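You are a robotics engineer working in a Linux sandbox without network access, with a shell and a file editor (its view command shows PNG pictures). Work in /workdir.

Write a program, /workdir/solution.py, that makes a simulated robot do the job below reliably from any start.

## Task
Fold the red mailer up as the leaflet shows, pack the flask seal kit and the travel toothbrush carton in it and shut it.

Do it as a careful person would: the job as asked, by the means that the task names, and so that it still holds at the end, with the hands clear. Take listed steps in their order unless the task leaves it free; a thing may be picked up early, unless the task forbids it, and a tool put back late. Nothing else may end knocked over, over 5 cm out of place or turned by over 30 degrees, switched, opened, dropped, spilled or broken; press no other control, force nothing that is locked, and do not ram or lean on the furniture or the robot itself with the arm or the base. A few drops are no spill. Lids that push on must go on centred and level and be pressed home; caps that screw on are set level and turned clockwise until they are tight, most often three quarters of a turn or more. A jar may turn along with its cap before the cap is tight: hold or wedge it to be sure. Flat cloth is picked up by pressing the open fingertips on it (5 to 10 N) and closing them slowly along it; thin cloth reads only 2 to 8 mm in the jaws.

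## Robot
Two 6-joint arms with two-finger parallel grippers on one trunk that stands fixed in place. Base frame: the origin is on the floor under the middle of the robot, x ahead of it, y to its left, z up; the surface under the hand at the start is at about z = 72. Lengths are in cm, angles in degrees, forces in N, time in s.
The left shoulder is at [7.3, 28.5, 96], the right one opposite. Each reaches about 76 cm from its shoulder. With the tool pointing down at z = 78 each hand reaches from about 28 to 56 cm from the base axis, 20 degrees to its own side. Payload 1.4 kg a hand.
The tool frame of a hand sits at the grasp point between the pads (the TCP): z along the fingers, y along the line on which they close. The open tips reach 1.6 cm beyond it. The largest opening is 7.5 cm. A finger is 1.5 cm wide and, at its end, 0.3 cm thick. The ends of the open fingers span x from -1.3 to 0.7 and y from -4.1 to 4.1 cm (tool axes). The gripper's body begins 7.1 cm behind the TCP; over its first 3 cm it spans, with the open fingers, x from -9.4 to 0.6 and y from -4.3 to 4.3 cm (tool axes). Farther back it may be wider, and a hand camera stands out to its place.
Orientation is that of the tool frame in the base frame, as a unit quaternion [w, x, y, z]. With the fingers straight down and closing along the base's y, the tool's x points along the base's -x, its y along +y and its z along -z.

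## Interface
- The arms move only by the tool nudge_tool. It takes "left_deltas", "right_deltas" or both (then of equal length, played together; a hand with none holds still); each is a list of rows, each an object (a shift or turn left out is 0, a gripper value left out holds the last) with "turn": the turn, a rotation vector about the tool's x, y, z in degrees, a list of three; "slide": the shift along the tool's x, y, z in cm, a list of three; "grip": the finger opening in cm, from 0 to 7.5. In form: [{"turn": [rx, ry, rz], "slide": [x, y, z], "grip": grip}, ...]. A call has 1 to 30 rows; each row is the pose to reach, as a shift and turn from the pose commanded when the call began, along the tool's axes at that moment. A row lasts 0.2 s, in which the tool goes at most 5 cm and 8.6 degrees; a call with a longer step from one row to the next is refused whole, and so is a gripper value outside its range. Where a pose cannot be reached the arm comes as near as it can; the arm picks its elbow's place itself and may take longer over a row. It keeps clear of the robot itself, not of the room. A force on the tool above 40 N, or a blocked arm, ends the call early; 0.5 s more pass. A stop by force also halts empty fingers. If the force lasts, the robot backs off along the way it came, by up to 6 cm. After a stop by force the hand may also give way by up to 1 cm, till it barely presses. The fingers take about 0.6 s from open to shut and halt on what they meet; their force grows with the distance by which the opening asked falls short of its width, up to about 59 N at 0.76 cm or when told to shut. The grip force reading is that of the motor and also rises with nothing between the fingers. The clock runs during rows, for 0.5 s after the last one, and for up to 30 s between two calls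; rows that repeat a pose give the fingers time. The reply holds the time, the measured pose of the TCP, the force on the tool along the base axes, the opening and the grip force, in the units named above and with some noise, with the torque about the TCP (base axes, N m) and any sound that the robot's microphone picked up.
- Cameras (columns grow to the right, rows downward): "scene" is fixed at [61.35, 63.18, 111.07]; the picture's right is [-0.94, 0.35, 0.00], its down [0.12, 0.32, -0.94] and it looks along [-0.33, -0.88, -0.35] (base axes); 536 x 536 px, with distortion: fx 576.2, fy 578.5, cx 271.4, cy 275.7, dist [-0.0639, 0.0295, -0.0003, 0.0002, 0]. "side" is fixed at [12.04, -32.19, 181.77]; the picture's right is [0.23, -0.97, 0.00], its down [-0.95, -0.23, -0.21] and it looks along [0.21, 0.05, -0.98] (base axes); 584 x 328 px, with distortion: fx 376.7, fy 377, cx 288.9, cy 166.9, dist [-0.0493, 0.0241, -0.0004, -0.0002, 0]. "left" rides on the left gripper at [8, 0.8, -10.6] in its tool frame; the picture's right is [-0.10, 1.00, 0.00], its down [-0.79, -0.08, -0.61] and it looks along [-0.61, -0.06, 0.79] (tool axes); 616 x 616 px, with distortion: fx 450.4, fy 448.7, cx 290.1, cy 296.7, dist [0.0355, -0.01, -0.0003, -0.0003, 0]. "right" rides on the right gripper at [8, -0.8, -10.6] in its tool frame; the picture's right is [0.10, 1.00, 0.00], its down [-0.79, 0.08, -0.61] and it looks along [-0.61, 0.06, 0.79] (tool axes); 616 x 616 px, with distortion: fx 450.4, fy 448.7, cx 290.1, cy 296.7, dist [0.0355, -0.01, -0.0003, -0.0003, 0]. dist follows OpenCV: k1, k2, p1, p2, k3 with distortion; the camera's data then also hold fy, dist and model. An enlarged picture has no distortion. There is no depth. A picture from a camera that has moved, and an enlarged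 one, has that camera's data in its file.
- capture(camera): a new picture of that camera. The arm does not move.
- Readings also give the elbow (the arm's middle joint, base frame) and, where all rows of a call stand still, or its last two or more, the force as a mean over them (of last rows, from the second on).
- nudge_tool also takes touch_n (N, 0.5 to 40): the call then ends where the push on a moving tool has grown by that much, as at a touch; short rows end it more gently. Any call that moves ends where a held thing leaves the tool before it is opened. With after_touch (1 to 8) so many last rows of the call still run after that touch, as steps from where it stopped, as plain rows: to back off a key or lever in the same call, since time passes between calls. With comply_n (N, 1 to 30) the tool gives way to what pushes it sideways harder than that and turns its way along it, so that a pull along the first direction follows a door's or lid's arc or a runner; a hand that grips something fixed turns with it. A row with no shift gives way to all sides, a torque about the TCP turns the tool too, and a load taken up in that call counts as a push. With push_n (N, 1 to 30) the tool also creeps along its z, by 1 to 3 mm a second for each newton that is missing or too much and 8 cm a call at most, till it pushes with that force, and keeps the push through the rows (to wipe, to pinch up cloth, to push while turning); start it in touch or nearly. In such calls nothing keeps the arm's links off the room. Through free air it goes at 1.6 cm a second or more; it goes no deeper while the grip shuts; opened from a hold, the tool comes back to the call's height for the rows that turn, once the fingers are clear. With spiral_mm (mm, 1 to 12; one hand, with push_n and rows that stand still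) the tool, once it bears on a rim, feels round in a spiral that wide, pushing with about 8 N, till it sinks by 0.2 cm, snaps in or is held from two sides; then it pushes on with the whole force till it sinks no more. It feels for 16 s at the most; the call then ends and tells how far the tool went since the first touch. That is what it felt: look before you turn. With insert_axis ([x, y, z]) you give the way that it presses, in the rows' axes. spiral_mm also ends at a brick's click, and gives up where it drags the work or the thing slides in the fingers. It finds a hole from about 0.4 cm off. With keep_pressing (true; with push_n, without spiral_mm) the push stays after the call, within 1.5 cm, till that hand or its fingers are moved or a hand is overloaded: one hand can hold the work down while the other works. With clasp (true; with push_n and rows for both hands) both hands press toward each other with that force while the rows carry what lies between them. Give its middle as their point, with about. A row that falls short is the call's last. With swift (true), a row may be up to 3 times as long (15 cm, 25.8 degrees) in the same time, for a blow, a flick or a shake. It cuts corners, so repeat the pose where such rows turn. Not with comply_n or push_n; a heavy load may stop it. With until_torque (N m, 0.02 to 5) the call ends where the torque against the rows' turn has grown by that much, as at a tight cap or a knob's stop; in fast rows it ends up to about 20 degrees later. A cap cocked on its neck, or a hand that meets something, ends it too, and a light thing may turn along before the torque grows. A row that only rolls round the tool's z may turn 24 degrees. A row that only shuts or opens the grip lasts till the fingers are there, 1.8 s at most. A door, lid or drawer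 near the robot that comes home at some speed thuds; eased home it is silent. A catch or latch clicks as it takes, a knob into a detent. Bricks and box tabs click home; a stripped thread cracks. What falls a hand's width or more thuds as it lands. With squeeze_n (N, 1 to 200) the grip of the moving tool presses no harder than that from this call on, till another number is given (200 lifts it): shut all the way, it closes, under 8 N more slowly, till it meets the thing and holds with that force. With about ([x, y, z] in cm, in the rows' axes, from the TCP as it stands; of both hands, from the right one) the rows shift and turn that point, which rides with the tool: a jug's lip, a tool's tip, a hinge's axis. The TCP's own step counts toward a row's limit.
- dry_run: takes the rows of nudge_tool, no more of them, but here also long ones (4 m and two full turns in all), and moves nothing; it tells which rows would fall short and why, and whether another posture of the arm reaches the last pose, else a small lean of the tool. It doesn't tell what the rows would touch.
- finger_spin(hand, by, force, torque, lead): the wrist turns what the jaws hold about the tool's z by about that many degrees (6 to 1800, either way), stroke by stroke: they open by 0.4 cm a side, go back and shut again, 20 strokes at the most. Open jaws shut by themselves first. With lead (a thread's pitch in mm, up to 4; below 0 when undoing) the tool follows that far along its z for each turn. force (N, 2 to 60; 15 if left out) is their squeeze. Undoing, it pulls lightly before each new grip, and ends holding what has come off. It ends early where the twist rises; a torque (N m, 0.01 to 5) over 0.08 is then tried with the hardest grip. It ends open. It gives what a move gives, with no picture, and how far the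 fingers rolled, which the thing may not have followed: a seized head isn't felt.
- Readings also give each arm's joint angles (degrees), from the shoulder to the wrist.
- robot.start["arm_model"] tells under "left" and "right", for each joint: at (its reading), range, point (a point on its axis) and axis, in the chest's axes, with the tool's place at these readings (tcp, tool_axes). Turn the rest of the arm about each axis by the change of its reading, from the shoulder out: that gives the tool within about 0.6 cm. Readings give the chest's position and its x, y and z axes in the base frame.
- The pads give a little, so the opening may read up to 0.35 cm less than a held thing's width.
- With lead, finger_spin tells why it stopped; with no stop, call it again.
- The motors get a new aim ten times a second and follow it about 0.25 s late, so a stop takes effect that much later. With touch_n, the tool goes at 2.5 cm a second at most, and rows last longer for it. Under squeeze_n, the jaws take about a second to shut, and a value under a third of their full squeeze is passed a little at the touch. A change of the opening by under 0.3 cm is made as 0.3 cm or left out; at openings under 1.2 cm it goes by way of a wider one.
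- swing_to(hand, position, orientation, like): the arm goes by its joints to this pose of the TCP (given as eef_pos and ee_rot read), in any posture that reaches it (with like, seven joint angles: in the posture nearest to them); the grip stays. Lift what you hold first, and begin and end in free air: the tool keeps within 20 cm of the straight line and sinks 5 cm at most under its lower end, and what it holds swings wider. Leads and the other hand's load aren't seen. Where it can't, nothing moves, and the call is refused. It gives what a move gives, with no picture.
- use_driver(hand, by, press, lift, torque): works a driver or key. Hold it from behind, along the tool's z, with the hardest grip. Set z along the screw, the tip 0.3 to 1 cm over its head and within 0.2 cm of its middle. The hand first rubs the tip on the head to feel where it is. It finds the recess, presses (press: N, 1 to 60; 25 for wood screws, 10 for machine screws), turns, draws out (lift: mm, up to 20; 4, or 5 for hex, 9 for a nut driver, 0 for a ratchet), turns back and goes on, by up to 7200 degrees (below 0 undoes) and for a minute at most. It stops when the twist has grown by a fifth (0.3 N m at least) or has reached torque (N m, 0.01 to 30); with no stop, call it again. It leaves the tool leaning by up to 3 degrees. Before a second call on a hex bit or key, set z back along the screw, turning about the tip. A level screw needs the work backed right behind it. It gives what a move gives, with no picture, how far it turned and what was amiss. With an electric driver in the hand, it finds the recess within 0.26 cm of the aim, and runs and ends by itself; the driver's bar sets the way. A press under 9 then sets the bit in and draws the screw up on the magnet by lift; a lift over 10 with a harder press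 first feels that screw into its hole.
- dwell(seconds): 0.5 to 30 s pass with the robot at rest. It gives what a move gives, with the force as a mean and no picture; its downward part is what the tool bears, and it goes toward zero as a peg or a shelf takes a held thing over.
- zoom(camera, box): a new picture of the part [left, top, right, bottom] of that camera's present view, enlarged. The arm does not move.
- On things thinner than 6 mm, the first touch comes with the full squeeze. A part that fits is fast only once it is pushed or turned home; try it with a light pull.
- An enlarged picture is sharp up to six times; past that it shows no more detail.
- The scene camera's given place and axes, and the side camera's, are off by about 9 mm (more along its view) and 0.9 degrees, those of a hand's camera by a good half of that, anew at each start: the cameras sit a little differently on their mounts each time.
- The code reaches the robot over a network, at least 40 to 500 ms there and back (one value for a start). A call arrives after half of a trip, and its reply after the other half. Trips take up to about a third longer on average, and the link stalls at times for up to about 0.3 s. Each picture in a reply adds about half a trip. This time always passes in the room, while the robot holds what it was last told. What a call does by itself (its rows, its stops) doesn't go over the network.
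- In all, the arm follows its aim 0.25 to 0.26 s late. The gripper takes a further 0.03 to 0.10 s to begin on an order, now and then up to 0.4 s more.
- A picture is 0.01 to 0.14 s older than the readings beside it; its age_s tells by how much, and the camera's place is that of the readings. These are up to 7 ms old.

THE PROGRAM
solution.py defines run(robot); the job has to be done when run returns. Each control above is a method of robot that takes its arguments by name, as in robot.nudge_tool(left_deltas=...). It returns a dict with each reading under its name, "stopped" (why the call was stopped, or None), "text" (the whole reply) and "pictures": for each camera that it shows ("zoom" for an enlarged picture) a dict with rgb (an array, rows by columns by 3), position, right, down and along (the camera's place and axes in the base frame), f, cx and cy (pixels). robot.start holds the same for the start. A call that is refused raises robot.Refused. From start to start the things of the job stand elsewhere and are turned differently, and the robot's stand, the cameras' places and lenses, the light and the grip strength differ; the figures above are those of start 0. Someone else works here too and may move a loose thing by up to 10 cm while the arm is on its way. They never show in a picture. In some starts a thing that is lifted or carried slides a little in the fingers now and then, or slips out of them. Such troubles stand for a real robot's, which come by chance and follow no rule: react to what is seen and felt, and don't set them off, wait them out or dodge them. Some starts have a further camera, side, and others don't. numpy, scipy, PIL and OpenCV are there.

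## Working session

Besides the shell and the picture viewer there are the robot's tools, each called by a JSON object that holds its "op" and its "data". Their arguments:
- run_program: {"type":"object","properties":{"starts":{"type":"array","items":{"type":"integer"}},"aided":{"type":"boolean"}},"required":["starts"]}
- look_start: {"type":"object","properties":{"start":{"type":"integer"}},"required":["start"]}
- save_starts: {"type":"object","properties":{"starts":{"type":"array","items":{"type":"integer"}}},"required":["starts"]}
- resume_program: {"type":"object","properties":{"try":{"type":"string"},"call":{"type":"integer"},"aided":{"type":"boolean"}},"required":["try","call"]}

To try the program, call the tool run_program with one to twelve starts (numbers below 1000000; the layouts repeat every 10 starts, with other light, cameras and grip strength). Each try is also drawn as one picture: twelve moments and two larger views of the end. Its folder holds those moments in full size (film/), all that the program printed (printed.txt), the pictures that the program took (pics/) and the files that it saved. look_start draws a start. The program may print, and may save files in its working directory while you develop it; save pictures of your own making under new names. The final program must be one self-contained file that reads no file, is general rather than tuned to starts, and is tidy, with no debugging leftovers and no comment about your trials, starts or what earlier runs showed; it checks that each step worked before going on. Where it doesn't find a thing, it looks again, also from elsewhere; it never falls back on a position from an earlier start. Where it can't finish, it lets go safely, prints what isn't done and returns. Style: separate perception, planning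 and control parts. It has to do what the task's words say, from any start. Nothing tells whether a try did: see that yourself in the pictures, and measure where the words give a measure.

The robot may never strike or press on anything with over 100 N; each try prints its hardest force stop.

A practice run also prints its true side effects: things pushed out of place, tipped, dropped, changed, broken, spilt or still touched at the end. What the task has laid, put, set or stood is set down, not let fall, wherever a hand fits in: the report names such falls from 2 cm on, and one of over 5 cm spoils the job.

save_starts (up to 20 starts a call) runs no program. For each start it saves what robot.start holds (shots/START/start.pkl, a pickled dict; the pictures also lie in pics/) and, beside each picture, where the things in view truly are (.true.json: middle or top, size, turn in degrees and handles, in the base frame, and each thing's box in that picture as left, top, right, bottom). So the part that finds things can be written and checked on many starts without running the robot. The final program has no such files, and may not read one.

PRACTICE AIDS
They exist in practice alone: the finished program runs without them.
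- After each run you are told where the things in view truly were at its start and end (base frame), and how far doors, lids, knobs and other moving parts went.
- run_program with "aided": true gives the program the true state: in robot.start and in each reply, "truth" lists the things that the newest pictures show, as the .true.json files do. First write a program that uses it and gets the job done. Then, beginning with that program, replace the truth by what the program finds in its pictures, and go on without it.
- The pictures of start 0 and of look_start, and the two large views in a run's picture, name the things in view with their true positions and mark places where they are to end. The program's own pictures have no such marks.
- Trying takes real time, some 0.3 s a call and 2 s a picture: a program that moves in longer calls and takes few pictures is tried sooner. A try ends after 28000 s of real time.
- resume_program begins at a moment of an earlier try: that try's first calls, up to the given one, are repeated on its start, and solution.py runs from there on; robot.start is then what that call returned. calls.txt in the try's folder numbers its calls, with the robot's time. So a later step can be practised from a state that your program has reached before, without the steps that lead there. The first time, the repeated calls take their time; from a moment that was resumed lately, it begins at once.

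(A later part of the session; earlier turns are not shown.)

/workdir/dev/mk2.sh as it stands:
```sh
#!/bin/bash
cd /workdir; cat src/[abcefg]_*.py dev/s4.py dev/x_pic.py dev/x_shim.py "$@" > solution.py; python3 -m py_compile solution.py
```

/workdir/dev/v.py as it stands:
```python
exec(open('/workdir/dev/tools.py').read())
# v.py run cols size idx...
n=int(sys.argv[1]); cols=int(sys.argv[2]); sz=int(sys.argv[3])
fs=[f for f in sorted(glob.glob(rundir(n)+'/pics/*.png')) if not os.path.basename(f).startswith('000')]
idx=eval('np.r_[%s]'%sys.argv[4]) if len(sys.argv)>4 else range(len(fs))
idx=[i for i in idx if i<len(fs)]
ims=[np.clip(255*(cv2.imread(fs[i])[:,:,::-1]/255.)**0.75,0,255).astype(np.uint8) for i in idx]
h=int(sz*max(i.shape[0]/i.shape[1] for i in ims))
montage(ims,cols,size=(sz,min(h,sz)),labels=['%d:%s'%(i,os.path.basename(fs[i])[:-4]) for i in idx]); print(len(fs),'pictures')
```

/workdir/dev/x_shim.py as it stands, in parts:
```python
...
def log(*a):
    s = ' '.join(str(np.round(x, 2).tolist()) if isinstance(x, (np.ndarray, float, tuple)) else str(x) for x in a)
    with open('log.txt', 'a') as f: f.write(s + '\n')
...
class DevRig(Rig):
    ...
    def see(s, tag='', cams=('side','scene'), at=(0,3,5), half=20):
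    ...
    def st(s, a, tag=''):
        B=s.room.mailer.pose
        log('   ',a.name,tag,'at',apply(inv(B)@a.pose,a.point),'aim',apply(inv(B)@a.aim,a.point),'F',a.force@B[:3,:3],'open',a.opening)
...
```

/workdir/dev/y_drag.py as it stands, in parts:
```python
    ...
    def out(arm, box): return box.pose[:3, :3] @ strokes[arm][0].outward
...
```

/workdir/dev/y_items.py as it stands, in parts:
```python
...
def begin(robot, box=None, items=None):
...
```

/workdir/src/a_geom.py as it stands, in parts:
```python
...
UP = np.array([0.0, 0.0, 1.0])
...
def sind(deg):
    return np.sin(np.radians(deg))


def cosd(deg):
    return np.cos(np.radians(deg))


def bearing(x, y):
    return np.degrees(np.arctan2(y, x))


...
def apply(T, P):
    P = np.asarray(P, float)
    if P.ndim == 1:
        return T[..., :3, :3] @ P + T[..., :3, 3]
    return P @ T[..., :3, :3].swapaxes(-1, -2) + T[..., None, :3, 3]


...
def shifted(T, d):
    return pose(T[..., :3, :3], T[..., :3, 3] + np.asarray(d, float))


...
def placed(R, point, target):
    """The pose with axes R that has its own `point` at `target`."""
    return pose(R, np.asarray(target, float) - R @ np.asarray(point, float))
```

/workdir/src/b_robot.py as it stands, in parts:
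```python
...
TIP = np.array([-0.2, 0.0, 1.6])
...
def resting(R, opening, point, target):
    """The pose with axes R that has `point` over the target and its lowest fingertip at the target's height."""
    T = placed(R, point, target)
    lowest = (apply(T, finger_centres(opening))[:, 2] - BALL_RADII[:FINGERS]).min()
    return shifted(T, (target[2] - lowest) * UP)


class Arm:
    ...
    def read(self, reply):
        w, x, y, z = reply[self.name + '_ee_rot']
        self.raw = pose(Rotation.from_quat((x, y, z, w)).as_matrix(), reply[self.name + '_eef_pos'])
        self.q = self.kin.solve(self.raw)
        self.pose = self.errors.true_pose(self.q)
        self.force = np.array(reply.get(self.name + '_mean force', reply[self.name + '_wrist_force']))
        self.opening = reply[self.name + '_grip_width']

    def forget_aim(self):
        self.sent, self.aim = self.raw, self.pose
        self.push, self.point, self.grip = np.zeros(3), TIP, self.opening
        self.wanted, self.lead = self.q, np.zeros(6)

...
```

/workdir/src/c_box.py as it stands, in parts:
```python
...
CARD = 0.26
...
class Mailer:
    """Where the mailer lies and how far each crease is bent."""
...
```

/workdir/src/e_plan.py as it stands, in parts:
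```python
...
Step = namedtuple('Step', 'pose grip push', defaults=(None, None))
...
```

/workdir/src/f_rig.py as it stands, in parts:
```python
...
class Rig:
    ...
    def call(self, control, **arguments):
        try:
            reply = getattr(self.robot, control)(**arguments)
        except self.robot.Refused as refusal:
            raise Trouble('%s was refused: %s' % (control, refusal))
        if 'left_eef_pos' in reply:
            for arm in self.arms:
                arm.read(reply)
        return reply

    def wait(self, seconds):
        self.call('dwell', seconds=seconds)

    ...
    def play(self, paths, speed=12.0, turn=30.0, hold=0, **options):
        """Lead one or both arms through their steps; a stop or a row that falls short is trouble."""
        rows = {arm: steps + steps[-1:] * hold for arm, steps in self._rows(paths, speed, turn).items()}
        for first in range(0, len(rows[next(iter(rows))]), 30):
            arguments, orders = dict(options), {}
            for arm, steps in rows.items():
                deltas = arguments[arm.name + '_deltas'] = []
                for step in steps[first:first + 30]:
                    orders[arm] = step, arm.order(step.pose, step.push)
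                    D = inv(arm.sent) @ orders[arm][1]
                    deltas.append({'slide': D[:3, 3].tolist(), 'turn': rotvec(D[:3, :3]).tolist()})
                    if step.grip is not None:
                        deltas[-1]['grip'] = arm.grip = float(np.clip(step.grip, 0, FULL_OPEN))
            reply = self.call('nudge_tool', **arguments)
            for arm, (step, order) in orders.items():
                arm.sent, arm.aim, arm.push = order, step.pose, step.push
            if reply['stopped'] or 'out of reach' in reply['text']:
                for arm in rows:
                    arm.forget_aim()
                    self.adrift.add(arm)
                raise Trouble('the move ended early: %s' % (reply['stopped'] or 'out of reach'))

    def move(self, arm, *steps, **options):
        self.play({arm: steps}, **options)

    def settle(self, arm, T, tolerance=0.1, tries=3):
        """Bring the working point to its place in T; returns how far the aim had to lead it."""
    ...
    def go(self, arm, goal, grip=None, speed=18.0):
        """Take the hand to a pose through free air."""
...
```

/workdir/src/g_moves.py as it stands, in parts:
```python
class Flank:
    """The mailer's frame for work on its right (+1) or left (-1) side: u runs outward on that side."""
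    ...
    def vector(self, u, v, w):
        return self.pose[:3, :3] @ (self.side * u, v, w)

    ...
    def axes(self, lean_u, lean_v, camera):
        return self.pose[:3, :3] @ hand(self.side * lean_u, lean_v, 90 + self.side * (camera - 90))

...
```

```bash
cd /workdir; cat >> src/g_moves.py <<'EOF'


class Crease:
    """A point on a crease that lies on the table, and the way in which its panel sticks out from there."""

    def __init__(self, flank, place, out, camera, tilt=0.0):
        self.origin, self.out = flank.point(*place, CARD / 2), flank.vector(*out, 0)
        self.along = flank.vector(abs(out[1]), abs(out[0]), 0)
        self._axes = lambda lean: flank.axes(*(lean * np.array(out) + tilt * np.abs(out[::-1])), camera)

    def radial(self, angle):
        return cosd(angle) * self.out + sind(angle) * UP

    def point(self, angle, radius, behind=0.0):
        return self.origin + radius * self.radial(angle) - behind * self.radial(angle + 90)

    def polar(self, point):
        d = point - self.origin
        return bearing(d @ self.out, d[2]), np.hypot(d @ self.out, d[2])

    def tip(self, lean, out, up):
        return placed(self._axes(lean), TIP, self.origin + out * self.out + (up - CARD / 2) * UP)

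    def rest(self, lean, out, up, opening=0.0):
        """Like tip, but `up` is the height of the lowest fingertip and `out` that of the outer finger's pad."""
        R = self._axes(lean)
        return resting(R, opening, self.pad(opening), self.origin + out * self.out + (up - CARD / 2) * UP)

    def pad(self, opening):
        return TIP + (0, np.sign(self._axes(0)[:, 1] @ self.out) * opening / 2, 0)

    def behind(self, lean, angle, radius, offset=0.5):
        """The shut fingers' tip against the outside of the panel."""
        return placed(self._axes(lean), TIP, self.point(angle, radius, offset))
EOF
cat > dev/y_walls.py <<'EOF'

def hold(rig, arm, f, posture, place, force=18.0):
    T = f.rest(posture, place + (CARD,))
    arm.point = TIP
    rig.go(arm, shifted(T, 2.5 * UP), 0.0)
    lead = rig.settle(arm, shifted(T, 0.5 * UP), 0.2, 1)
    rig.move(arm, Step(shifted(T, lead), None, -force * UP), hold=1)

def let_go(rig, arm, way=3 * UP):
    rig.move(arm, Step(arm.aim, None, (0, 0, 0)), shifted(arm.aim, way))

def pry(rig, arm, c, lever, top=43, opening=4.5, lean=7, F=7.5):
    arm.point = c.pad(opening)
    def at(a, r): return c.rest(lean, r * cosd(a), r * sind(a), opening)
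    rig.go(arm, shifted(at(0, lever + 1), 2.5 * UP), opening)
    lead = rig.settle(arm, shifted(at(0, lever + 0.8), 0.6 * UP), 0.2, 1)
    rig.move(arm, Step(shifted(at(0, lever + 0.7), lead), None, -2 * UP), Step(at(0, lever), None, -F * c.out - 2 * UP), hold=2, speed=4)
    def arc(a): return Step(at(a, lever), None, -F * c.radial(a) + 1.5 * c.radial(a + 90))
    aim, got = 0, 0
    for _ in range(3):
        step = top + 4 - got
        rig.move(arm, *map(arc, np.linspace(aim, aim + step, int(step / 4) + 2)[1:]), speed=2.5, hold=1)
        aim += step
        got, radius = c.polar(apply(arm.pose, arm.point)); log('   pry', aim, got, radius - lever)
        if radius < lever - 1.7 or got > top - 2: break
    rig.move(arm, Step(at(got, lever + 1.5), None, (0, 0, 0)), speed=5)

def sweep(rig, arm, c, a0, radius, leans, top=147, wait=15):
    def arc(a): return c.behind(np.interp(a, (a0, 140), leans), a, radius)
    rig.move(arm, *map(arc, np.linspace(a0, top, 14)), speed=6, hold=1); log('   sweep', c.polar(apply(arm.pose, TIP)), arm.force); rig.see('swept', ('side',))
    rig.wait(wait)
    rig.move(arm, *map(arc, range(140, 69, -10)), speed=8)
    rig.move(arm, shifted(arm.aim, 4 * c.out + UP))

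def long_walls(rig):
    L, R = rig.left, rig.right
    f = Flank(rig.room.mailer, 1)
    hold(rig, R, f, (5, 25, 0), (-2.2, 3))
    pry(rig, L, Crease(f, (-2.2, -5.15), (0, -1), 0), 6.3)
    let_go(rig, R); f = Flank(rig.see('front pried', ('side',)), 1)
    rig.go(R, f.tip((0, 7, 0), (0, 28, 5)), 4.5)
    hold(rig, L, f, (10, -35, 0), (0, 17))
    pry(rig, R, Crease(f, (0, 21.3), (0, 1), 0), 5.9)
    let_go(rig, L); f = Flank(rig.see('flap pried', ('side',)), 1)
    hold(rig, L, f, (0, -55, 0), (0, -2.6), 12)
    R.point = TIP; c = Crease(f, (0, 5.15), (0, 1), 0)
    rig.go(R, c.rest(55, 24, 2), 0.0)
    lead = rig.settle(R, c.rest(55, 23, 0.5), 0.2, 1)
    rig.move(R, *[shifted(c.rest(55, v, w), lead) for v, w in ((21.5, .3), (19.3, .7))], speed=5, hold=1); rig.st(R); rig.see('under', ('side',))
    rig.move(R, *[c.tip(55, v, w) for v, w in ((17.3, 5), (13.8, 8.5))], speed=8, hold=1); rig.st(R); rig.see('up')
    rig.move(R, c.tip(55, 9.3, 10), c.tip(50, 4.8, 8), c.tip(45, 2.1, 5.2), speed=8, hold=1); rig.st(R); rig.see('up')
    sweep(rig, R, c, 80, 5, (45, 40))
    let_go(rig, L); f = Flank(rig.see('back done'), 1)
    rig.go(L, f.tip((0, -50, 0), (0, -16, 5)))
    hold(rig, R, f, (35, -6, 0), (5, 2.6), 12)
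    L.point = TIP; c = Crease(f, (0, -5.15), (0, -1), 0)
    rig.go(L, c.rest(50, 8.3, 2), 0.0)
    lead = rig.settle(L, c.rest(50, 7.3, 0.5), 0.2, 1)
    rig.move(L, *[shifted(c.rest(50, v, w), lead) for v, w in ((6.3, .3), (4.3, .5))], speed=5, hold=1); rig.st(L); rig.see('under', ('side',))
    sweep(rig, L, c, 25, 4.5, (50, 45))
    let_go(rig, R); rig.see('front done')
EOF
cat > dev/e11.py <<'EOF'

def run(robot):
    rig = begin(robot, Mailer(43.3, 8.7, 180), dict(kit=(56.2, 40.2, -168), carton=(42, -41.6, 180)))
    try: long_walls(rig)
    except Trouble as e:
        log('TROUBLE', e); rig.see('end')
EOF
dev/mk2.sh dev/y_items.py dev/y_drag.py dev/y_walls.py dev/e11.py && python3 dev/mock2.py 4 1500
```

```text
   item kit [56.2, 40.2, 72.9] -168.0 0 [7.5, 5.2, 1.8]
   item carton [52.6, -21.5, 72.9] -156.0 0 [12.5, 3.2, 1.8]
   pry 47 76.95 -2.12
#14 front pried box 43.3 8.7 -180 
   pry 47 74.97 -1.81
#27 flap pried box 43.3 8.7 -180 
    right  at [-0.25, 24.44, 1.35] aim [-0.22, 24.61, 1.07] F [-0.1, -0.1, -0.6] open 0.0
#36 under box 43.3 8.7 -180 
    right  at [0.02, 18.87, 8.64] aim [0.0, 18.95, 8.5] F [-0.1, -0.1, -0.6] open 0.0
#39 up box 43.3 8.7 -180 
    right  at [-0.05, 7.13, 4.98] aim [0.0, 7.25, 5.2] F [-0.1, -0.1, -0.6] open 0.0
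#42 up box 43.3 8.7 -180 
   sweep [144.32, 5.0] [0.1, 0.1, -0.6]
#44 swept box 43.3 8.7 -180 
#50 back done box 43.3 8.7 -180 
    left  at [-0.27, -9.44, 1.16] aim [-0.2, -9.61, 0.91] F [0.3, 0.2, -0.1] open 0.0
#60 under box 43.3 8.7 -180 
   sweep [145.42, 4.29] [-0.3, -0.2, -0.1]
#62 swept box 43.3 8.7 -180 
#68 front done box 43.3 8.7 -180 

ok 68 calls 148 s robot 1 s cpu
```

{"op": "resume_program", "data": {"try": "029_start4", "call": 36, "aided": true}}

```text
start 4: the program ran to its end; ended at 89 s after 13 calls; force stops 1, the hardest at 40 N; side effects: none; picture: runs/031_start4/film.png
truly, at the start (base frame, cm): red mailer middle [45.6, 6.1, 72.1], turned -102.0 degrees; flask seal kit middle [56.2, 40.2, 72.9], turned -168.0 degrees; red mailer inside top [46.0, 6.0, 72.3], turned -102.0 degrees; travel toothbrush carton middle [52.6, -21.5, 72.9], turned -156.0 degrees; red mailer right inner wall middle [41.3, -13.3, 72.1], turned to -0.0 degrees (shut 90.0, open 0.0); red mailer right wall top middle [42.0, -10.0, 72.1], turned to -0.0 degrees (shut 90.0, open 0.0); red mailer left inner wall middle [49.9, 25.5, 72.1], turned to -0.0 degrees (shut 90.0, open 0.0)
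truly, at the end (base frame, cm): red mailer middle [43.3, 8.7, 72.2], turned 180.0 degrees; flask seal kit middle [56.2, 40.2, 72.9], turned -168.0 degrees; red mailer inside top [43.3, 8.3, 72.3], turned 180.0 degrees; travel toothbrush carton middle [42.0, -41.6, 72.9], turned -180.0 degrees; red mailer front wall middle [43.3, 17.0, 72.2], turned to 0.0 degrees (shut 90.0, open 0.0); red mailer back wall middle [43.2, 0.4, 72.1], turned to 0.0 degrees (shut 90.0, open 0.0); red mailer left front ear middle [55.1, 16.7, 72.2], turned to 0.0 degrees (shut 90.0, open 0.0); red mailer left back ear middle [55.0, 0.4, 72.2], turned to 0.0 degrees (shut 90.0, open 0.0); red mailer left outer wall middle [56.3, 8.6, 72.2], turned to 0.4 degrees (shut 90.0, open 0.0); red mailer lid middle [43.2, -7.8, 72.2], turned to 0.1 degrees (shut 90.0, open 0.0); red mailer right front ear middle [31.6, 16.9, 72.2], turned to -0.0 degrees (shut 90.0, open 0.0); red mailer right back ear middle [31.5, 0.6, 72.2], turned to 0.0 degrees (shut 90.0, open 0.0); red mailer left wall top middle [59.8, 8.6, 72.2], turned to -0.0 degrees (shut 90.0, open 0.0); red mailer right outer wall middle [30.3, 8.8, 72.2], turned to 0.1 degrees (shut 90.0, open 0.0); red mailer left lid wing middle [54.2, -7.8, 72.2], turned to 0.0 degrees (shut 90.0, open 0.0); red mailer left inner wall middle [63.2, 8.5, 72.2], turned to -0.0 degrees (shut 90.0, open 0.0)
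truly, parts that move: red mailer right inner wall turns from 90 (shut) to 0 (open) degrees: -0 at the start, -0 to -0 on the way, -0 at the end; red mailer right wall top turns from 90 (shut) to 0 (open) degrees: -0 at the start, -0 to -0 on the way, 0 at the end; red mailer left inner wall turns from 90 (shut) to 0 (open) degrees: -0 at the start, -0 to -0 on the way, -0 at the end; red mailer front wall turns from 90 (shut) to 0 (open) degrees: -0 at the start, -0 to -0 on the way, 0 at the end; red mailer right lid wing turns from 90 (shut) to 0 (open) degrees: 0 at the start, 0 to 0 on the way, 0 at the end; red mailer tuck flap turns from 90 (shut) to 0 (open) degrees: 0 at the start, 0 to 0 on the way, 0 at the end; red mailer right front ear turns from 90 (shut) to 0 (open) degrees: 0 at the start, 0 to 0 on the way, -0 at the end; red mailer left front ear turns from 90 (shut) to 0 (open) degrees: 0 at the start, 0 to 0 on the way, 0 at the end
```

```bash
cd /workdir; dev/lg; python3 - <<'EOF'
import re
p='/workdir/dev/v.py'; s=open(p).read()
s=s.replace("h=int(sz*max(i.shape[0]/i.shape[1] for i in ims))","h=int(sz*min(i.shape[0]/i.shape[1] for i in ims))")
open(p,'w').write(s)
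EOF
grep -n "def montage" -A14 dev/tools.py; python3 dev/v.py 31 4 400
```

```text
   item kit [56.2, 40.2, 72.9] -168.0 0 [7.5, 5.2, 1.8]
   item carton [42.0, -41.6, 72.9] -180.0 0 [12.5, 3.2, 1.8]
>> 11 stops so far: 1, the hardest at 40 N
>> 11 stopped in row 10 (right hand): the force on the tool passed its limit at 40 N (the readings are from after the stop); the commanded pose is now the measured one
stopped stopped in row 10 (right hand): the force on the tool passed its limit at 40 N (the readings are from after the stop); the commanded pose is now the measured one
TROUBLE the move ended early: stopped in row 10 (right hand): the force on the tool passed its limit at 40 N (the readings are from after the stop); the commanded pose is now the measured one
#13 end box 43.3 8.7 180 
24:def montage(ims,n,path='/tmp/a.png',size=None,labels=None):
25-    h=max(i.shape[0] for i in ims); w=max(i.shape[1] for i in ims)
26-    if size: w,h=size
27-    out=[]
28-    for k,i in enumerate(ims):
29-        s=min(w/i.shape[1],h/i.shape[0]); i=cv2.resize(i,None,fx=s,fy=s,interpolation=cv2.INTER_AREA if s<1 else cv2.INTER_CUBIC)
30-        o=np.zeros((h,w,3),np.uint8); o[:i.shape[0],:i.shape[1]]=i[:h,:w]
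31-        cv2.putText(o,str(labels[k] if labels else k),(4,18),0,.6,(255,255,0),2); out.append(o)
32-    while len(out)%n: out.append(out[0]*0)
33-    cv2.imwrite(path,np.vstack([np.hstack(out[i:i+n]) for i in range(0,len(out),n)])[:,:,::-1])
2 pictures
```

View /tmp/a.png

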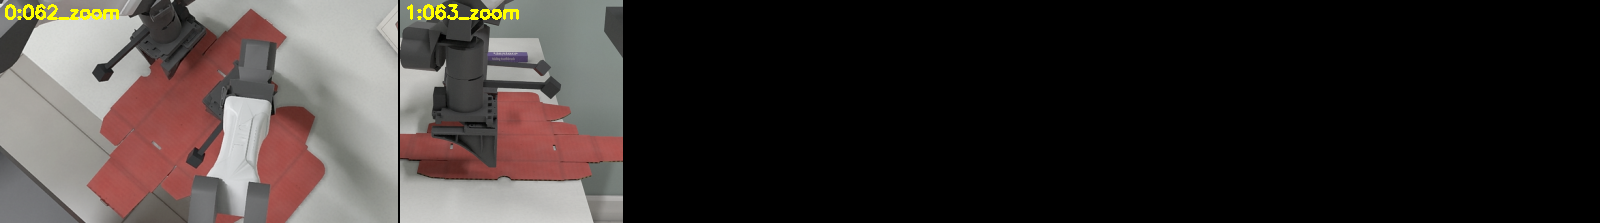

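```bash
cd /workdir; tail -16 runs/031_start4/calls.txt | cut -c1-200; python3 - <<'EOF'
p='/workdir/src/f_rig.py'; s=open(p).read()
s=s.replace("                for arm in rows:\n                    arm.forget_aim()","                for arm in self.arms:\n                    arm.forget_aim()")
open(p,'w').write(s)
EOF
cat > dev/e12.py <<'EOF'

def run(robot):
    rig = begin(robot, Mailer(43.3, 8.7, 180), dict(kit=(56.2, 40.2, -168), carton=(42, -41.6, 180)))
    L, R = rig.left, rig.right
    try:
        f = Flank(rig.room.mailer, 1)
        for arm, P, place in ((R, (5, 25, 0), (-2.2, 3)), (R, (20, 25, 0), (-2.2, 3)), (L, (10, -35, 0), (0, 17)), (L, (0, -55, 0), (0, -2.6))):
            if arm is L and place[1] > 0: rig.go(R, f.tip((0, 7, 0), (0, 28, 5)), 4.5)
            hold(rig, arm, f, P, place, 4); rig.st(arm, P)
            for F in (8, 12, 15, 18, 8):
                rig.move(arm, Step(arm.aim, None, -F * UP), hold=2); rig.st(arm, F)
            let_go(rig, arm); rig.st(arm, 'free')
    except Trouble as e:
        log('TROUBLE', e); rig.see('end')
EOF
dev/mk2.sh dev/y_items.py dev/y_drag.py dev/y_walls.py dev/e12.py && python3 dev/mock2.py 4
```

```text
34 69.2 s nudge_tool
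35 70.4 s nudge_tool
36 71.8 s nudge_tool
37 75.1 s nudge_tool
38 75.9 s swing_to
39 76.9 s nudge_tool
40 77.8 s nudge_tool
41 80.2 s nudge_tool
42 81.6 s nudge_tool
43 82.3 s swing_to
44 83.3 s nudge_tool
45 84.2 s nudge_tool
46 86.0 s nudge_tool
47 88.5 s nudge_tool
48 88.5 s zoom
49 88.6 s zoom

ok 43 calls 71 s robot 1 s cpu
```

{"op": "resume_program", "data": {"try": "029_start4", "call": 36, "aided": true}}

```text
start 4: the program ran to its end; ended at 140 s after 42 calls; force stops 0; side effects: none; picture: runs/032_start4/film.png
truly, at the start (base frame, cm): red mailer middle [45.6, 6.1, 72.1], turned -102.0 degrees; flask seal kit middle [56.2, 40.2, 72.9], turned -168.0 degrees; red mailer inside top [46.0, 6.0, 72.3], turned -102.0 degrees; travel toothbrush carton middle [52.6, -21.5, 72.9], turned -156.0 degrees; red mailer right inner wall middle [41.3, -13.3, 72.1], turned to -0.0 degrees (shut 90.0, open 0.0); red mailer right wall top middle [42.0, -10.0, 72.1], turned to -0.0 degrees (shut 90.0, open 0.0); red mailer left inner wall middle [49.9, 25.5, 72.1], turned to -0.0 degrees (shut 90.0, open 0.0)
truly, at the end (base frame, cm): red mailer middle [43.4, 8.8, 72.2], turned 180.0 degrees; flask seal kit middle [56.2, 40.2, 72.9], turned -168.0 degrees; red mailer inside top [43.4, 8.4, 72.3], turned 180.0 degrees; travel toothbrush carton middle [42.0, -41.6, 72.9], turned -180.0 degrees; red mailer front wall middle [43.5, 17.0, 72.2], turned to 0.0 degrees (shut 90.0, open 0.0); red mailer tuck flap middle [43.3, -15.4, 72.2], turned to 0.0 degrees (shut 90.0, open 0.0); red mailer right front ear middle [31.7, 17.0, 72.2], turned to 0.0 degrees (shut 90.0, open 0.0); red mailer back wall middle [43.4, 0.5, 72.1],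 turned to -0.0 degrees (shut 90.0, open 0.0); red mailer lid middle [43.3, -7.7, 72.2], turned to 0.0 degrees (shut 90.0, open 0.0); red mailer left front ear middle [55.2, 16.9, 72.2], turned to 0.0 degrees (shut 90.0, open 0.0); red mailer right outer wall middle [30.4, 8.8, 72.2], turned to 0.0 degrees (shut 90.0, open 0.0); red mailer left outer wall middle [56.4, 8.7, 72.1], turned to -0.0 degrees (shut 90.0, open 0.0); red mailer right wall top middle [26.9, 8.9, 72.2], turned to 0.0 degrees (shut 90.0, open 0.0); red mailer right back ear middle [31.6, 0.7, 72.2], turned to 0.0 degrees (shut 90.0, open 0.0); red mailer left lid wing middle [54.3, -7.7, 72.2], turned to 0.0 degrees (shut 90.0, open 0.0); red mailer right lid wing middle [32.3, -7.6, 72.2], turned to 0.0 degrees (shut 90.0, open 0.0)
truly, parts that move: red mailer right inner wall turns from 90 (shut) to 0 (open) degrees: -0 at the start, -0 to -0 on the way, -0 at the end; red mailer right wall top turns from 90 (shut) to 0 (open) degrees: -0 at the start, -0 to -0 on the way, 0 at the end; red mailer left inner wall turns from 90 (shut) to 0 (open) degrees: -0 at the start, -0 to -0 on the way, -0 at the end; red mailer front wall turns from 90 (shut) to 0 (open) degrees: -0 at the start, -0 to -0 on the way, 0 at the end; red mailer right lid wing turns from 90 (shut) to 0 (open) degrees: 0 at the start, 0 to 0 on the way, 0 at the end; red mailer tuck flap turns from 90 (shut) to 0 (open) degrees: 0 at the start, 0 to 0 on the way, 0 at the end; red mailer right front ear turns from 90 (shut) to 0 (open) degrees: 0 at the start, 0 to 0 on the way, 0 at the end; red mailer left front ear turns from 90 (shut) to 0 (open) degrees: 0 at the start, 0 to 0 on the way, 0 at the end
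```

```bash
cd /workdir; dev/lg
```

```text
   item kit [56.2, 40.2, 72.9] -168.0 0 [7.5, 5.2, 1.8]
   item carton [42.0, -41.6, 72.9] -180.0 0 [12.5, 3.2, 1.8]
    right [5, 25, 0] at [-2.05, 3.14, 0.38] aim [-2.28, 2.98, 0.6] F [2.0, 1.8, 5.0] open 0.0
    right 8 at [-2.0, 3.14, 0.23] aim [-2.28, 2.98, 0.6] F [-4.37, -1.95, 9.0] open 0.0
    right 12 at [-1.91, 3.17, 0.09] aim [-2.28, 2.98, 0.6] F [-0.78, 0.37, 11.87] open 0.0
    right 15 at [-1.84, 3.17, 0.0] aim [-2.28, 2.98, 0.6] F [-0.61, 0.4, 14.07] open 0.0
    right 18 at [-1.78, 3.18, -0.07] aim [-2.28, 2.98, 0.6] F [-2.1, -0.18, 17.47] open 0.0
    right 8 at [-1.93, 3.13, 0.2] aim [-2.28, 2.98, 0.6] F [4.38, 3.58, 8.02] open 0.0
    right free at [-2.27, 2.85, 3.66] aim [-2.28, 2.98, 3.6] F [-0.5, -0.1, -1.9] open 0.0
    right [20, 25, 0] at [-2.17, 3.14, 0.48] aim [-2.33, 2.92, 0.58] F [6.3, 5.7, 7.4] open 0.0
    right 8 at [-2.07, 3.12, 0.36] aim [-2.33, 2.92, 0.58] F [1.44, 1.89, 11.1] open 0.0
    right 12 at [-1.96, 3.11, 0.25] aim [-2.33, 2.92, 0.58] F [-0.96, 0.2, 13.76] open 0.0
    right 15 at [-1.87, 3.1, 0.16] aim [-2.33, 2.92, 0.58] F [-0.61, 0.52, 16.86] open 0.0
    right 18 at [-1.73, 3.17, 0.02] aim [-2.33, 2.92, 0.58] F [0.3, 1.96, 20.5] open 0.0
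    right 8 at [-2.04, 3.05, 0.38] aim [-2.33, 2.92, 0.58] F [1.36, 2.36, 10.05] open 0.0
    right free at [-2.29, 2.9, 3.53] aim [-2.33, 2.92, 3.58] F [-2.8, -1.4, -1.8] open 0.0
    left [10, -35, 0] at [0.03, 16.98, 0.39] aim [-0.17, 17.08, 0.71] F [-2.3, 1.0, 2.5] open 0.0
    left 8 at [-0.0, 16.82, 0.3] aim [-0.17, 17.08, 0.71] F [-0.23, -1.02, 9.11] open 0.0
    left 12 at [0.06, 16.76, 0.22] aim [-0.17, 17.08, 0.71] F [-0.45, -0.73, 12.76] open 0.0
    left 15 at [0.09, 16.73, 0.18] aim [-0.17, 17.08, 0.71] F [-0.31, -1.69, 16.1] open 0.0
    left 18 at [0.14, 16.67, 0.15] aim [-0.17, 17.08, 0.71] F [1.36, -2.67, 18.75] open 0.0
    left 8 at [0.04, 16.86, 0.29] aim [-0.17, 17.08, 0.71] F [-2.42, -0.06, 6.53] open 0.0
    left free at [-0.28, 17.23, 3.88] aim [-0.17, 17.08, 3.71] F [-8.8, 4.2, -3.2] open 0.0
    left [0, -55, 0] at [-0.02, -2.75, 0.32] aim [0.0, -2.6, 0.46] F [7.2, 2.2, 7.1] open 0.0
    left 8 at [0.0, -2.76, 0.25] aim [0.0, -2.6, 0.46] F [0.2, -0.67, 8.08] open 0.0
    left 12 at [0.04, -2.77, 0.21] aim [0.0, -2.6, 0.46] F [2.5, -0.2, 12.1] open 0.0
    left 15 at [0.04, -2.76, 0.16] aim [0.0, -2.6, 0.46] F [2.02, 0.23, 15.41] open 0.0
    left 18 at [0.07, -2.75, 0.13] aim [0.0, -2.6, 0.46] F [1.22, -0.61, 17.83] open 0.0
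    left 8 at [0.04, -2.61, 0.24] aim [0.0, -2.6, 0.46] F [4.52, 0.74, 6.26] open 0.0
    left free at [0.1, -2.54, 3.75] aim [0.0, -2.6, 3.46] F [1.2, 0.2, -2.3] open 0.0
```

```bash
cd /workdir; ls runs/031_start4/film; cat runs/031_start4/printed.txt | head; python3 -c "
import cv2,glob,numpy as np
fs=sorted(glob.glob('/workdir/runs/031_start4/film/*.png'))[-4:]
ims=[cv2.imread(f) for f in fs]; print([i.shape for i in ims])
cv2.imwrite('/tmp/a.png',np.hstack([cv2.resize(i,(450,int(450*i.shape[0]/i.shape[1]))) for i in ims[:4] if i.shape==ims[0].shape]))"
```

```text
00_70s.png
01_70s.png
02_76s.png
03_76s.png
04_76s.png
05_82s.png
06_82s.png
07_88s.png
08_88s.png
09_88s.png
10_89s.png
11_89s.png
[(400, 640, 3), (400, 640, 3), (400, 640, 3), (400, 640, 3)]
```

View /tmp/a.png

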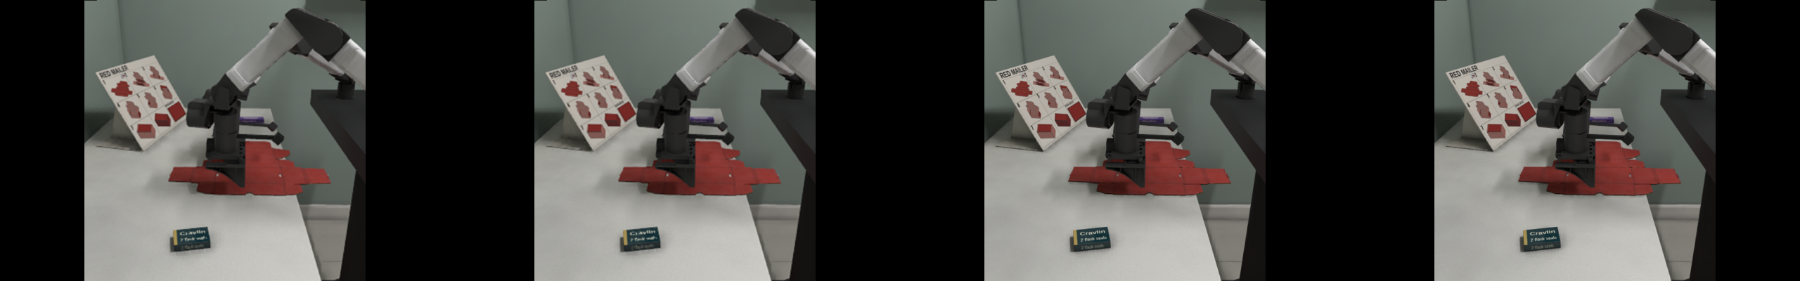

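```bash
cd /workdir; cat > dev/e13.py <<'EOF'

def run(robot):
    rig = begin(robot, Mailer(43.3, 8.7, 180), dict(kit=(56.2, 40.2, -168), carton=(42, -41.6, 180)))
    L, R = rig.left, rig.right
    try:
        f = Flank(rig.room.mailer, 1)
        hold(rig, R, f, (5, 25, 0), (-2.2, 3))
        c = Crease(f, (-2.2, -5.15), (0, -1), 0); arm = L; lever = 6.3; opening = 4.5; lean = 7; F = 7.5
        arm.point = c.pad(opening)
        def at(a, r): return c.rest(lean, r * cosd(a), r * sind(a), opening)
        rig.go(arm, shifted(at(0, lever + 1), 2.5 * UP), opening)
        lead = rig.settle(arm, shifted(at(0, lever + 0.8), 0.6 * UP), 0.2, 1); rig.st(L)
        rig.move(arm, Step(shifted(at(0, lever + 0.7), lead), None, -2 * UP), Step(at(0, lever), None, -F * c.out - 2 * UP), hold=2, speed=4); rig.st(L); rig.st(R)
        def arc(a): return Step(at(a, lever), None, -F * c.radial(a) + 1.5 * c.radial(a + 90))
        for a in range(0, 48, 8):
            rig.move(arm, arc(a + 4), arc(a + 8), speed=2.5); rig.st(L, a + 8); rig.st(R); rig.see('', ('side',))
    except Trouble as e:
        log('TROUBLE', e); rig.see('end')
EOF
dev/mk2.sh dev/y_items.py dev/y_drag.py dev/y_walls.py dev/e13.py && python3 dev/mock2.py 4
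```

```text
ok 22 calls 28 s robot 0 s cpu
```

{"op": "resume_program", "data": {"try": "029_start4", "call": 36, "aided": true}}

```text
start 4: the program ran to its end; ended at 93 s after 22 calls; force stops 0; side effects: spares mailer is still touched; picture: runs/033_start4/film.png
truly, at the start (base frame, cm): red mailer middle [45.6, 6.1, 72.1], turned -102.0 degrees; flask seal kit middle [56.2, 40.2, 72.9], turned -168.0 degrees; red mailer inside top [46.0, 6.0, 72.3], turned -102.0 degrees; travel toothbrush carton middle [52.6, -21.5, 72.9], turned -156.0 degrees; red mailer right inner wall middle [41.3, -13.3, 72.1], turned to -0.0 degrees (shut 90.0, open 0.0); red mailer right wall top middle [42.0, -10.0, 72.1], turned to -0.0 degrees (shut 90.0, open 0.0); red mailer left inner wall middle [49.9, 25.5, 72.1], turned to -0.0 degrees (shut 90.0, open 0.0)
truly, at the end (base frame, cm): red mailer middle [43.3, 8.6, 72.1], turned 180.0 degrees; flask seal kit middle [56.2, 40.2, 72.9], turned -168.0 degrees; red mailer inside top [43.3, 8.2, 72.3], turned 180.0 degrees; travel toothbrush carton middle [42.0, -41.6, 72.9], turned -180.0 degrees; red mailer back wall middle [43.2, 0.3, 72.1], turned to -0.0 degrees (shut 90.0, open 0.0); red mailer front wall middle [43.4, 16.9, 72.2], turned to 0.1 degrees (shut 90.0, open 0.0); red mailer left back ear middle [55.0, 0.4, 72.2], turned to 0.0 degrees (shut 90.0, open 0.0); red mailer left outer wall middle [56.3, 8.5, 72.2], turned to 0.3 degrees (shut 90.0, open 0.0); red mailer left front ear middle [55.1, 16.7, 72.2], turned to 0.0 degrees (shut 90.0, open 0.0); red mailer lid middle [43.2, -7.8, 72.2], turned to 0.1 degrees (shut 90.0, open 0.0); red mailer right back ear middle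 [31.5, 0.6, 72.2], turned to 0.0 degrees (shut 90.0, open 0.0); red mailer left wall top middle [59.8, 8.5, 72.2], turned to 0.0 degrees (shut 90.0, open 0.0); red mailer right front ear middle [31.6, 16.9, 72.2], turned to -0.0 degrees (shut 90.0, open 0.0); red mailer right outer wall middle [30.3, 8.8, 72.2], turned to 0.3 degrees (shut 90.0, open 0.0); red mailer left lid wing middle [54.2, -7.9, 72.2], turned to 0.0 degrees (shut 90.0, open 0.0); red mailer right lid wing middle [32.1, -7.7, 72.2], turned to 0.0 degrees (shut 90.0, open 0.0)
truly, parts that move: red mailer right inner wall turns from 90 (shut) to 0 (open) degrees: -0 at the start, -0 to -0 on the way, -0 at the end; red mailer right wall top turns from 90 (shut) to 0 (open) degrees: -0 at the start, -0 to -0 on the way, 0 at the end; red mailer left inner wall turns from 90 (shut) to 0 (open) degrees: -0 at the start, -0 to -0 on the way, -0 at the end; red mailer front wall turns from 90 (shut) to 0 (open) degrees: -0 at the start, -0 to 11 on the way, 0.1 at the end; red mailer right lid wing turns from 90 (shut) to 0 (open) degrees: 0 at the start, 0 to 0 on the way, 0 at the end; red mailer tuck flap turns from 90 (shut) to 0 (open) degrees: 0 at the start, 0 to 0 on the way, 0 at the end; red mailer right front ear turns from 90 (shut) to 0 (open) degrees: 0 at the start, 0 to 0 on the way, -0 at the end; red mailer left front ear turns from 90 (shut) to 0 (open) degrees: 0 at the start, 0 to 0 on the way, 0 at the end
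```

```bash
cd /workdir; dev/lg;python3 dev/v.py 33 4 400
```

```text
   item kit [56.2, 40.2, 72.9] -168.0 0 [7.5, 5.2, 1.8]
   item carton [42.0, -41.6, 72.9] -180.0 0 [12.5, 3.2, 1.8]
    left  at [-2.45, -12.19, 0.74] aim [-2.41, -12.18, 0.69] F [2.1, -0.8, 0.1] open 4.52
    left  at [-2.23, -11.01, 0.04] aim [-2.2, -11.45, -0.0] F [-0.95, -7.43, 2.26] open 4.58
    right  at [-1.91, 3.31, -0.08] aim [-2.35, 3.04, 0.52] F [-1.82, -0.53, 16.97] open 0.0
    left 8 at [-2.26, -10.95, 0.9] aim [-2.2, -11.39, 0.88] F [-11.0, -6.4, -5.4] open 4.58
    right  at [-1.9, 3.31, -0.08] aim [-2.35, 3.04, 0.52] F [-1.4, -0.0, 17.6] open 0.0
#12  box 43.3 8.7 180 front=7
    left 16 at [-2.23, -10.9, 1.23] aim [-2.2, -11.21, 1.74] F [7.7, -9.5, -0.6] open 4.58
    right  at [-1.89, 3.31, -0.08] aim [-2.35, 3.04, 0.52] F [0.2, -1.2, 17.8] open 0.0
#14  box 43.3 8.7 180 front=10
    left 24 at [-2.24, -10.85, 1.62] aim [-2.2, -10.91, 2.56] F [0.5, -6.5, -2.2] open 4.58
    right  at [-1.87, 3.28, -0.07] aim [-2.35, 3.04, 0.52] F [-0.8, 0.1, 16.9] open 0.0
   tilt 1 [43.3, 8.7, 72.3]
#16  box 43.3 8.7 180 back=1 front=11
    left 32 at [-2.19, -6.94, 3.23] aim [-2.2, -10.49, 3.34] F [-6.3, 1.9, -1.7] open 4.52
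    right  at [-1.86, 3.31, -0.11] aim [-2.35, 3.04, 0.52] F [-0.6, -0.1, 16.7] open 0.0
#18  box 43.3 8.6 180 
    left 40 at [-2.25, -6.85, 3.53] aim [-2.2, -10.08, 4.05] F [0.5, -0.6, -0.7] open 4.52
    right  at [-1.87, 3.21, -0.11] aim [-2.35, 2.94, 0.52] F [-1.8, -0.7, 17.1] open 0.0
#20  box 43.3 8.6 180 
    left 48 at [-2.31, -6.55, 3.84] aim [-2.2, -9.47, 4.68] F [0.1, -0.3, -0.5] open 4.52
    right  at [-1.86, 3.21, -0.11] aim [-2.35, 2.94, 0.52] F [-0.5, -0.4, 16.8] open 0.0
#22  box 43.3 8.6 180 
6 pictures
```

```bash
cd /workdir; for d in runs/0[0-2]*; do f=$(find $d -name log.txt -o -name printed.txt | xargs ls -S | head -1); echo "== $d $(wc -l < $f) $(grep -ciE 'front( wall)?[=: ]+[1-9][0-9]' $f) $(grep -ciE 'back( wall)?[=: ]+[1-9][0-9]' $f) $(grep -ciE 'flap[=: ]+[1-9][0-9]' $f)"; done | awk '$4+$5+$6>0'; grep -l "run(robot)" dev/e*.py | while read f; do echo $f $(grep -c front $f) $(grep -c flap $f); done
```

```text
== runs/022_start4 9 0 4 0
dev/e1.py 0 0
dev/e10.py 0 0
dev/e11.py 0 0
dev/e12.py 0 0
dev/e13.py 0 0
dev/e2.py 1 0
dev/e3.py 0 0
dev/e4.py 0 0
dev/e5.py 0 0
dev/e6.py 0 0
dev/e7.py 1 0
dev/e8.py 0 0
dev/e9.py 1 0
```

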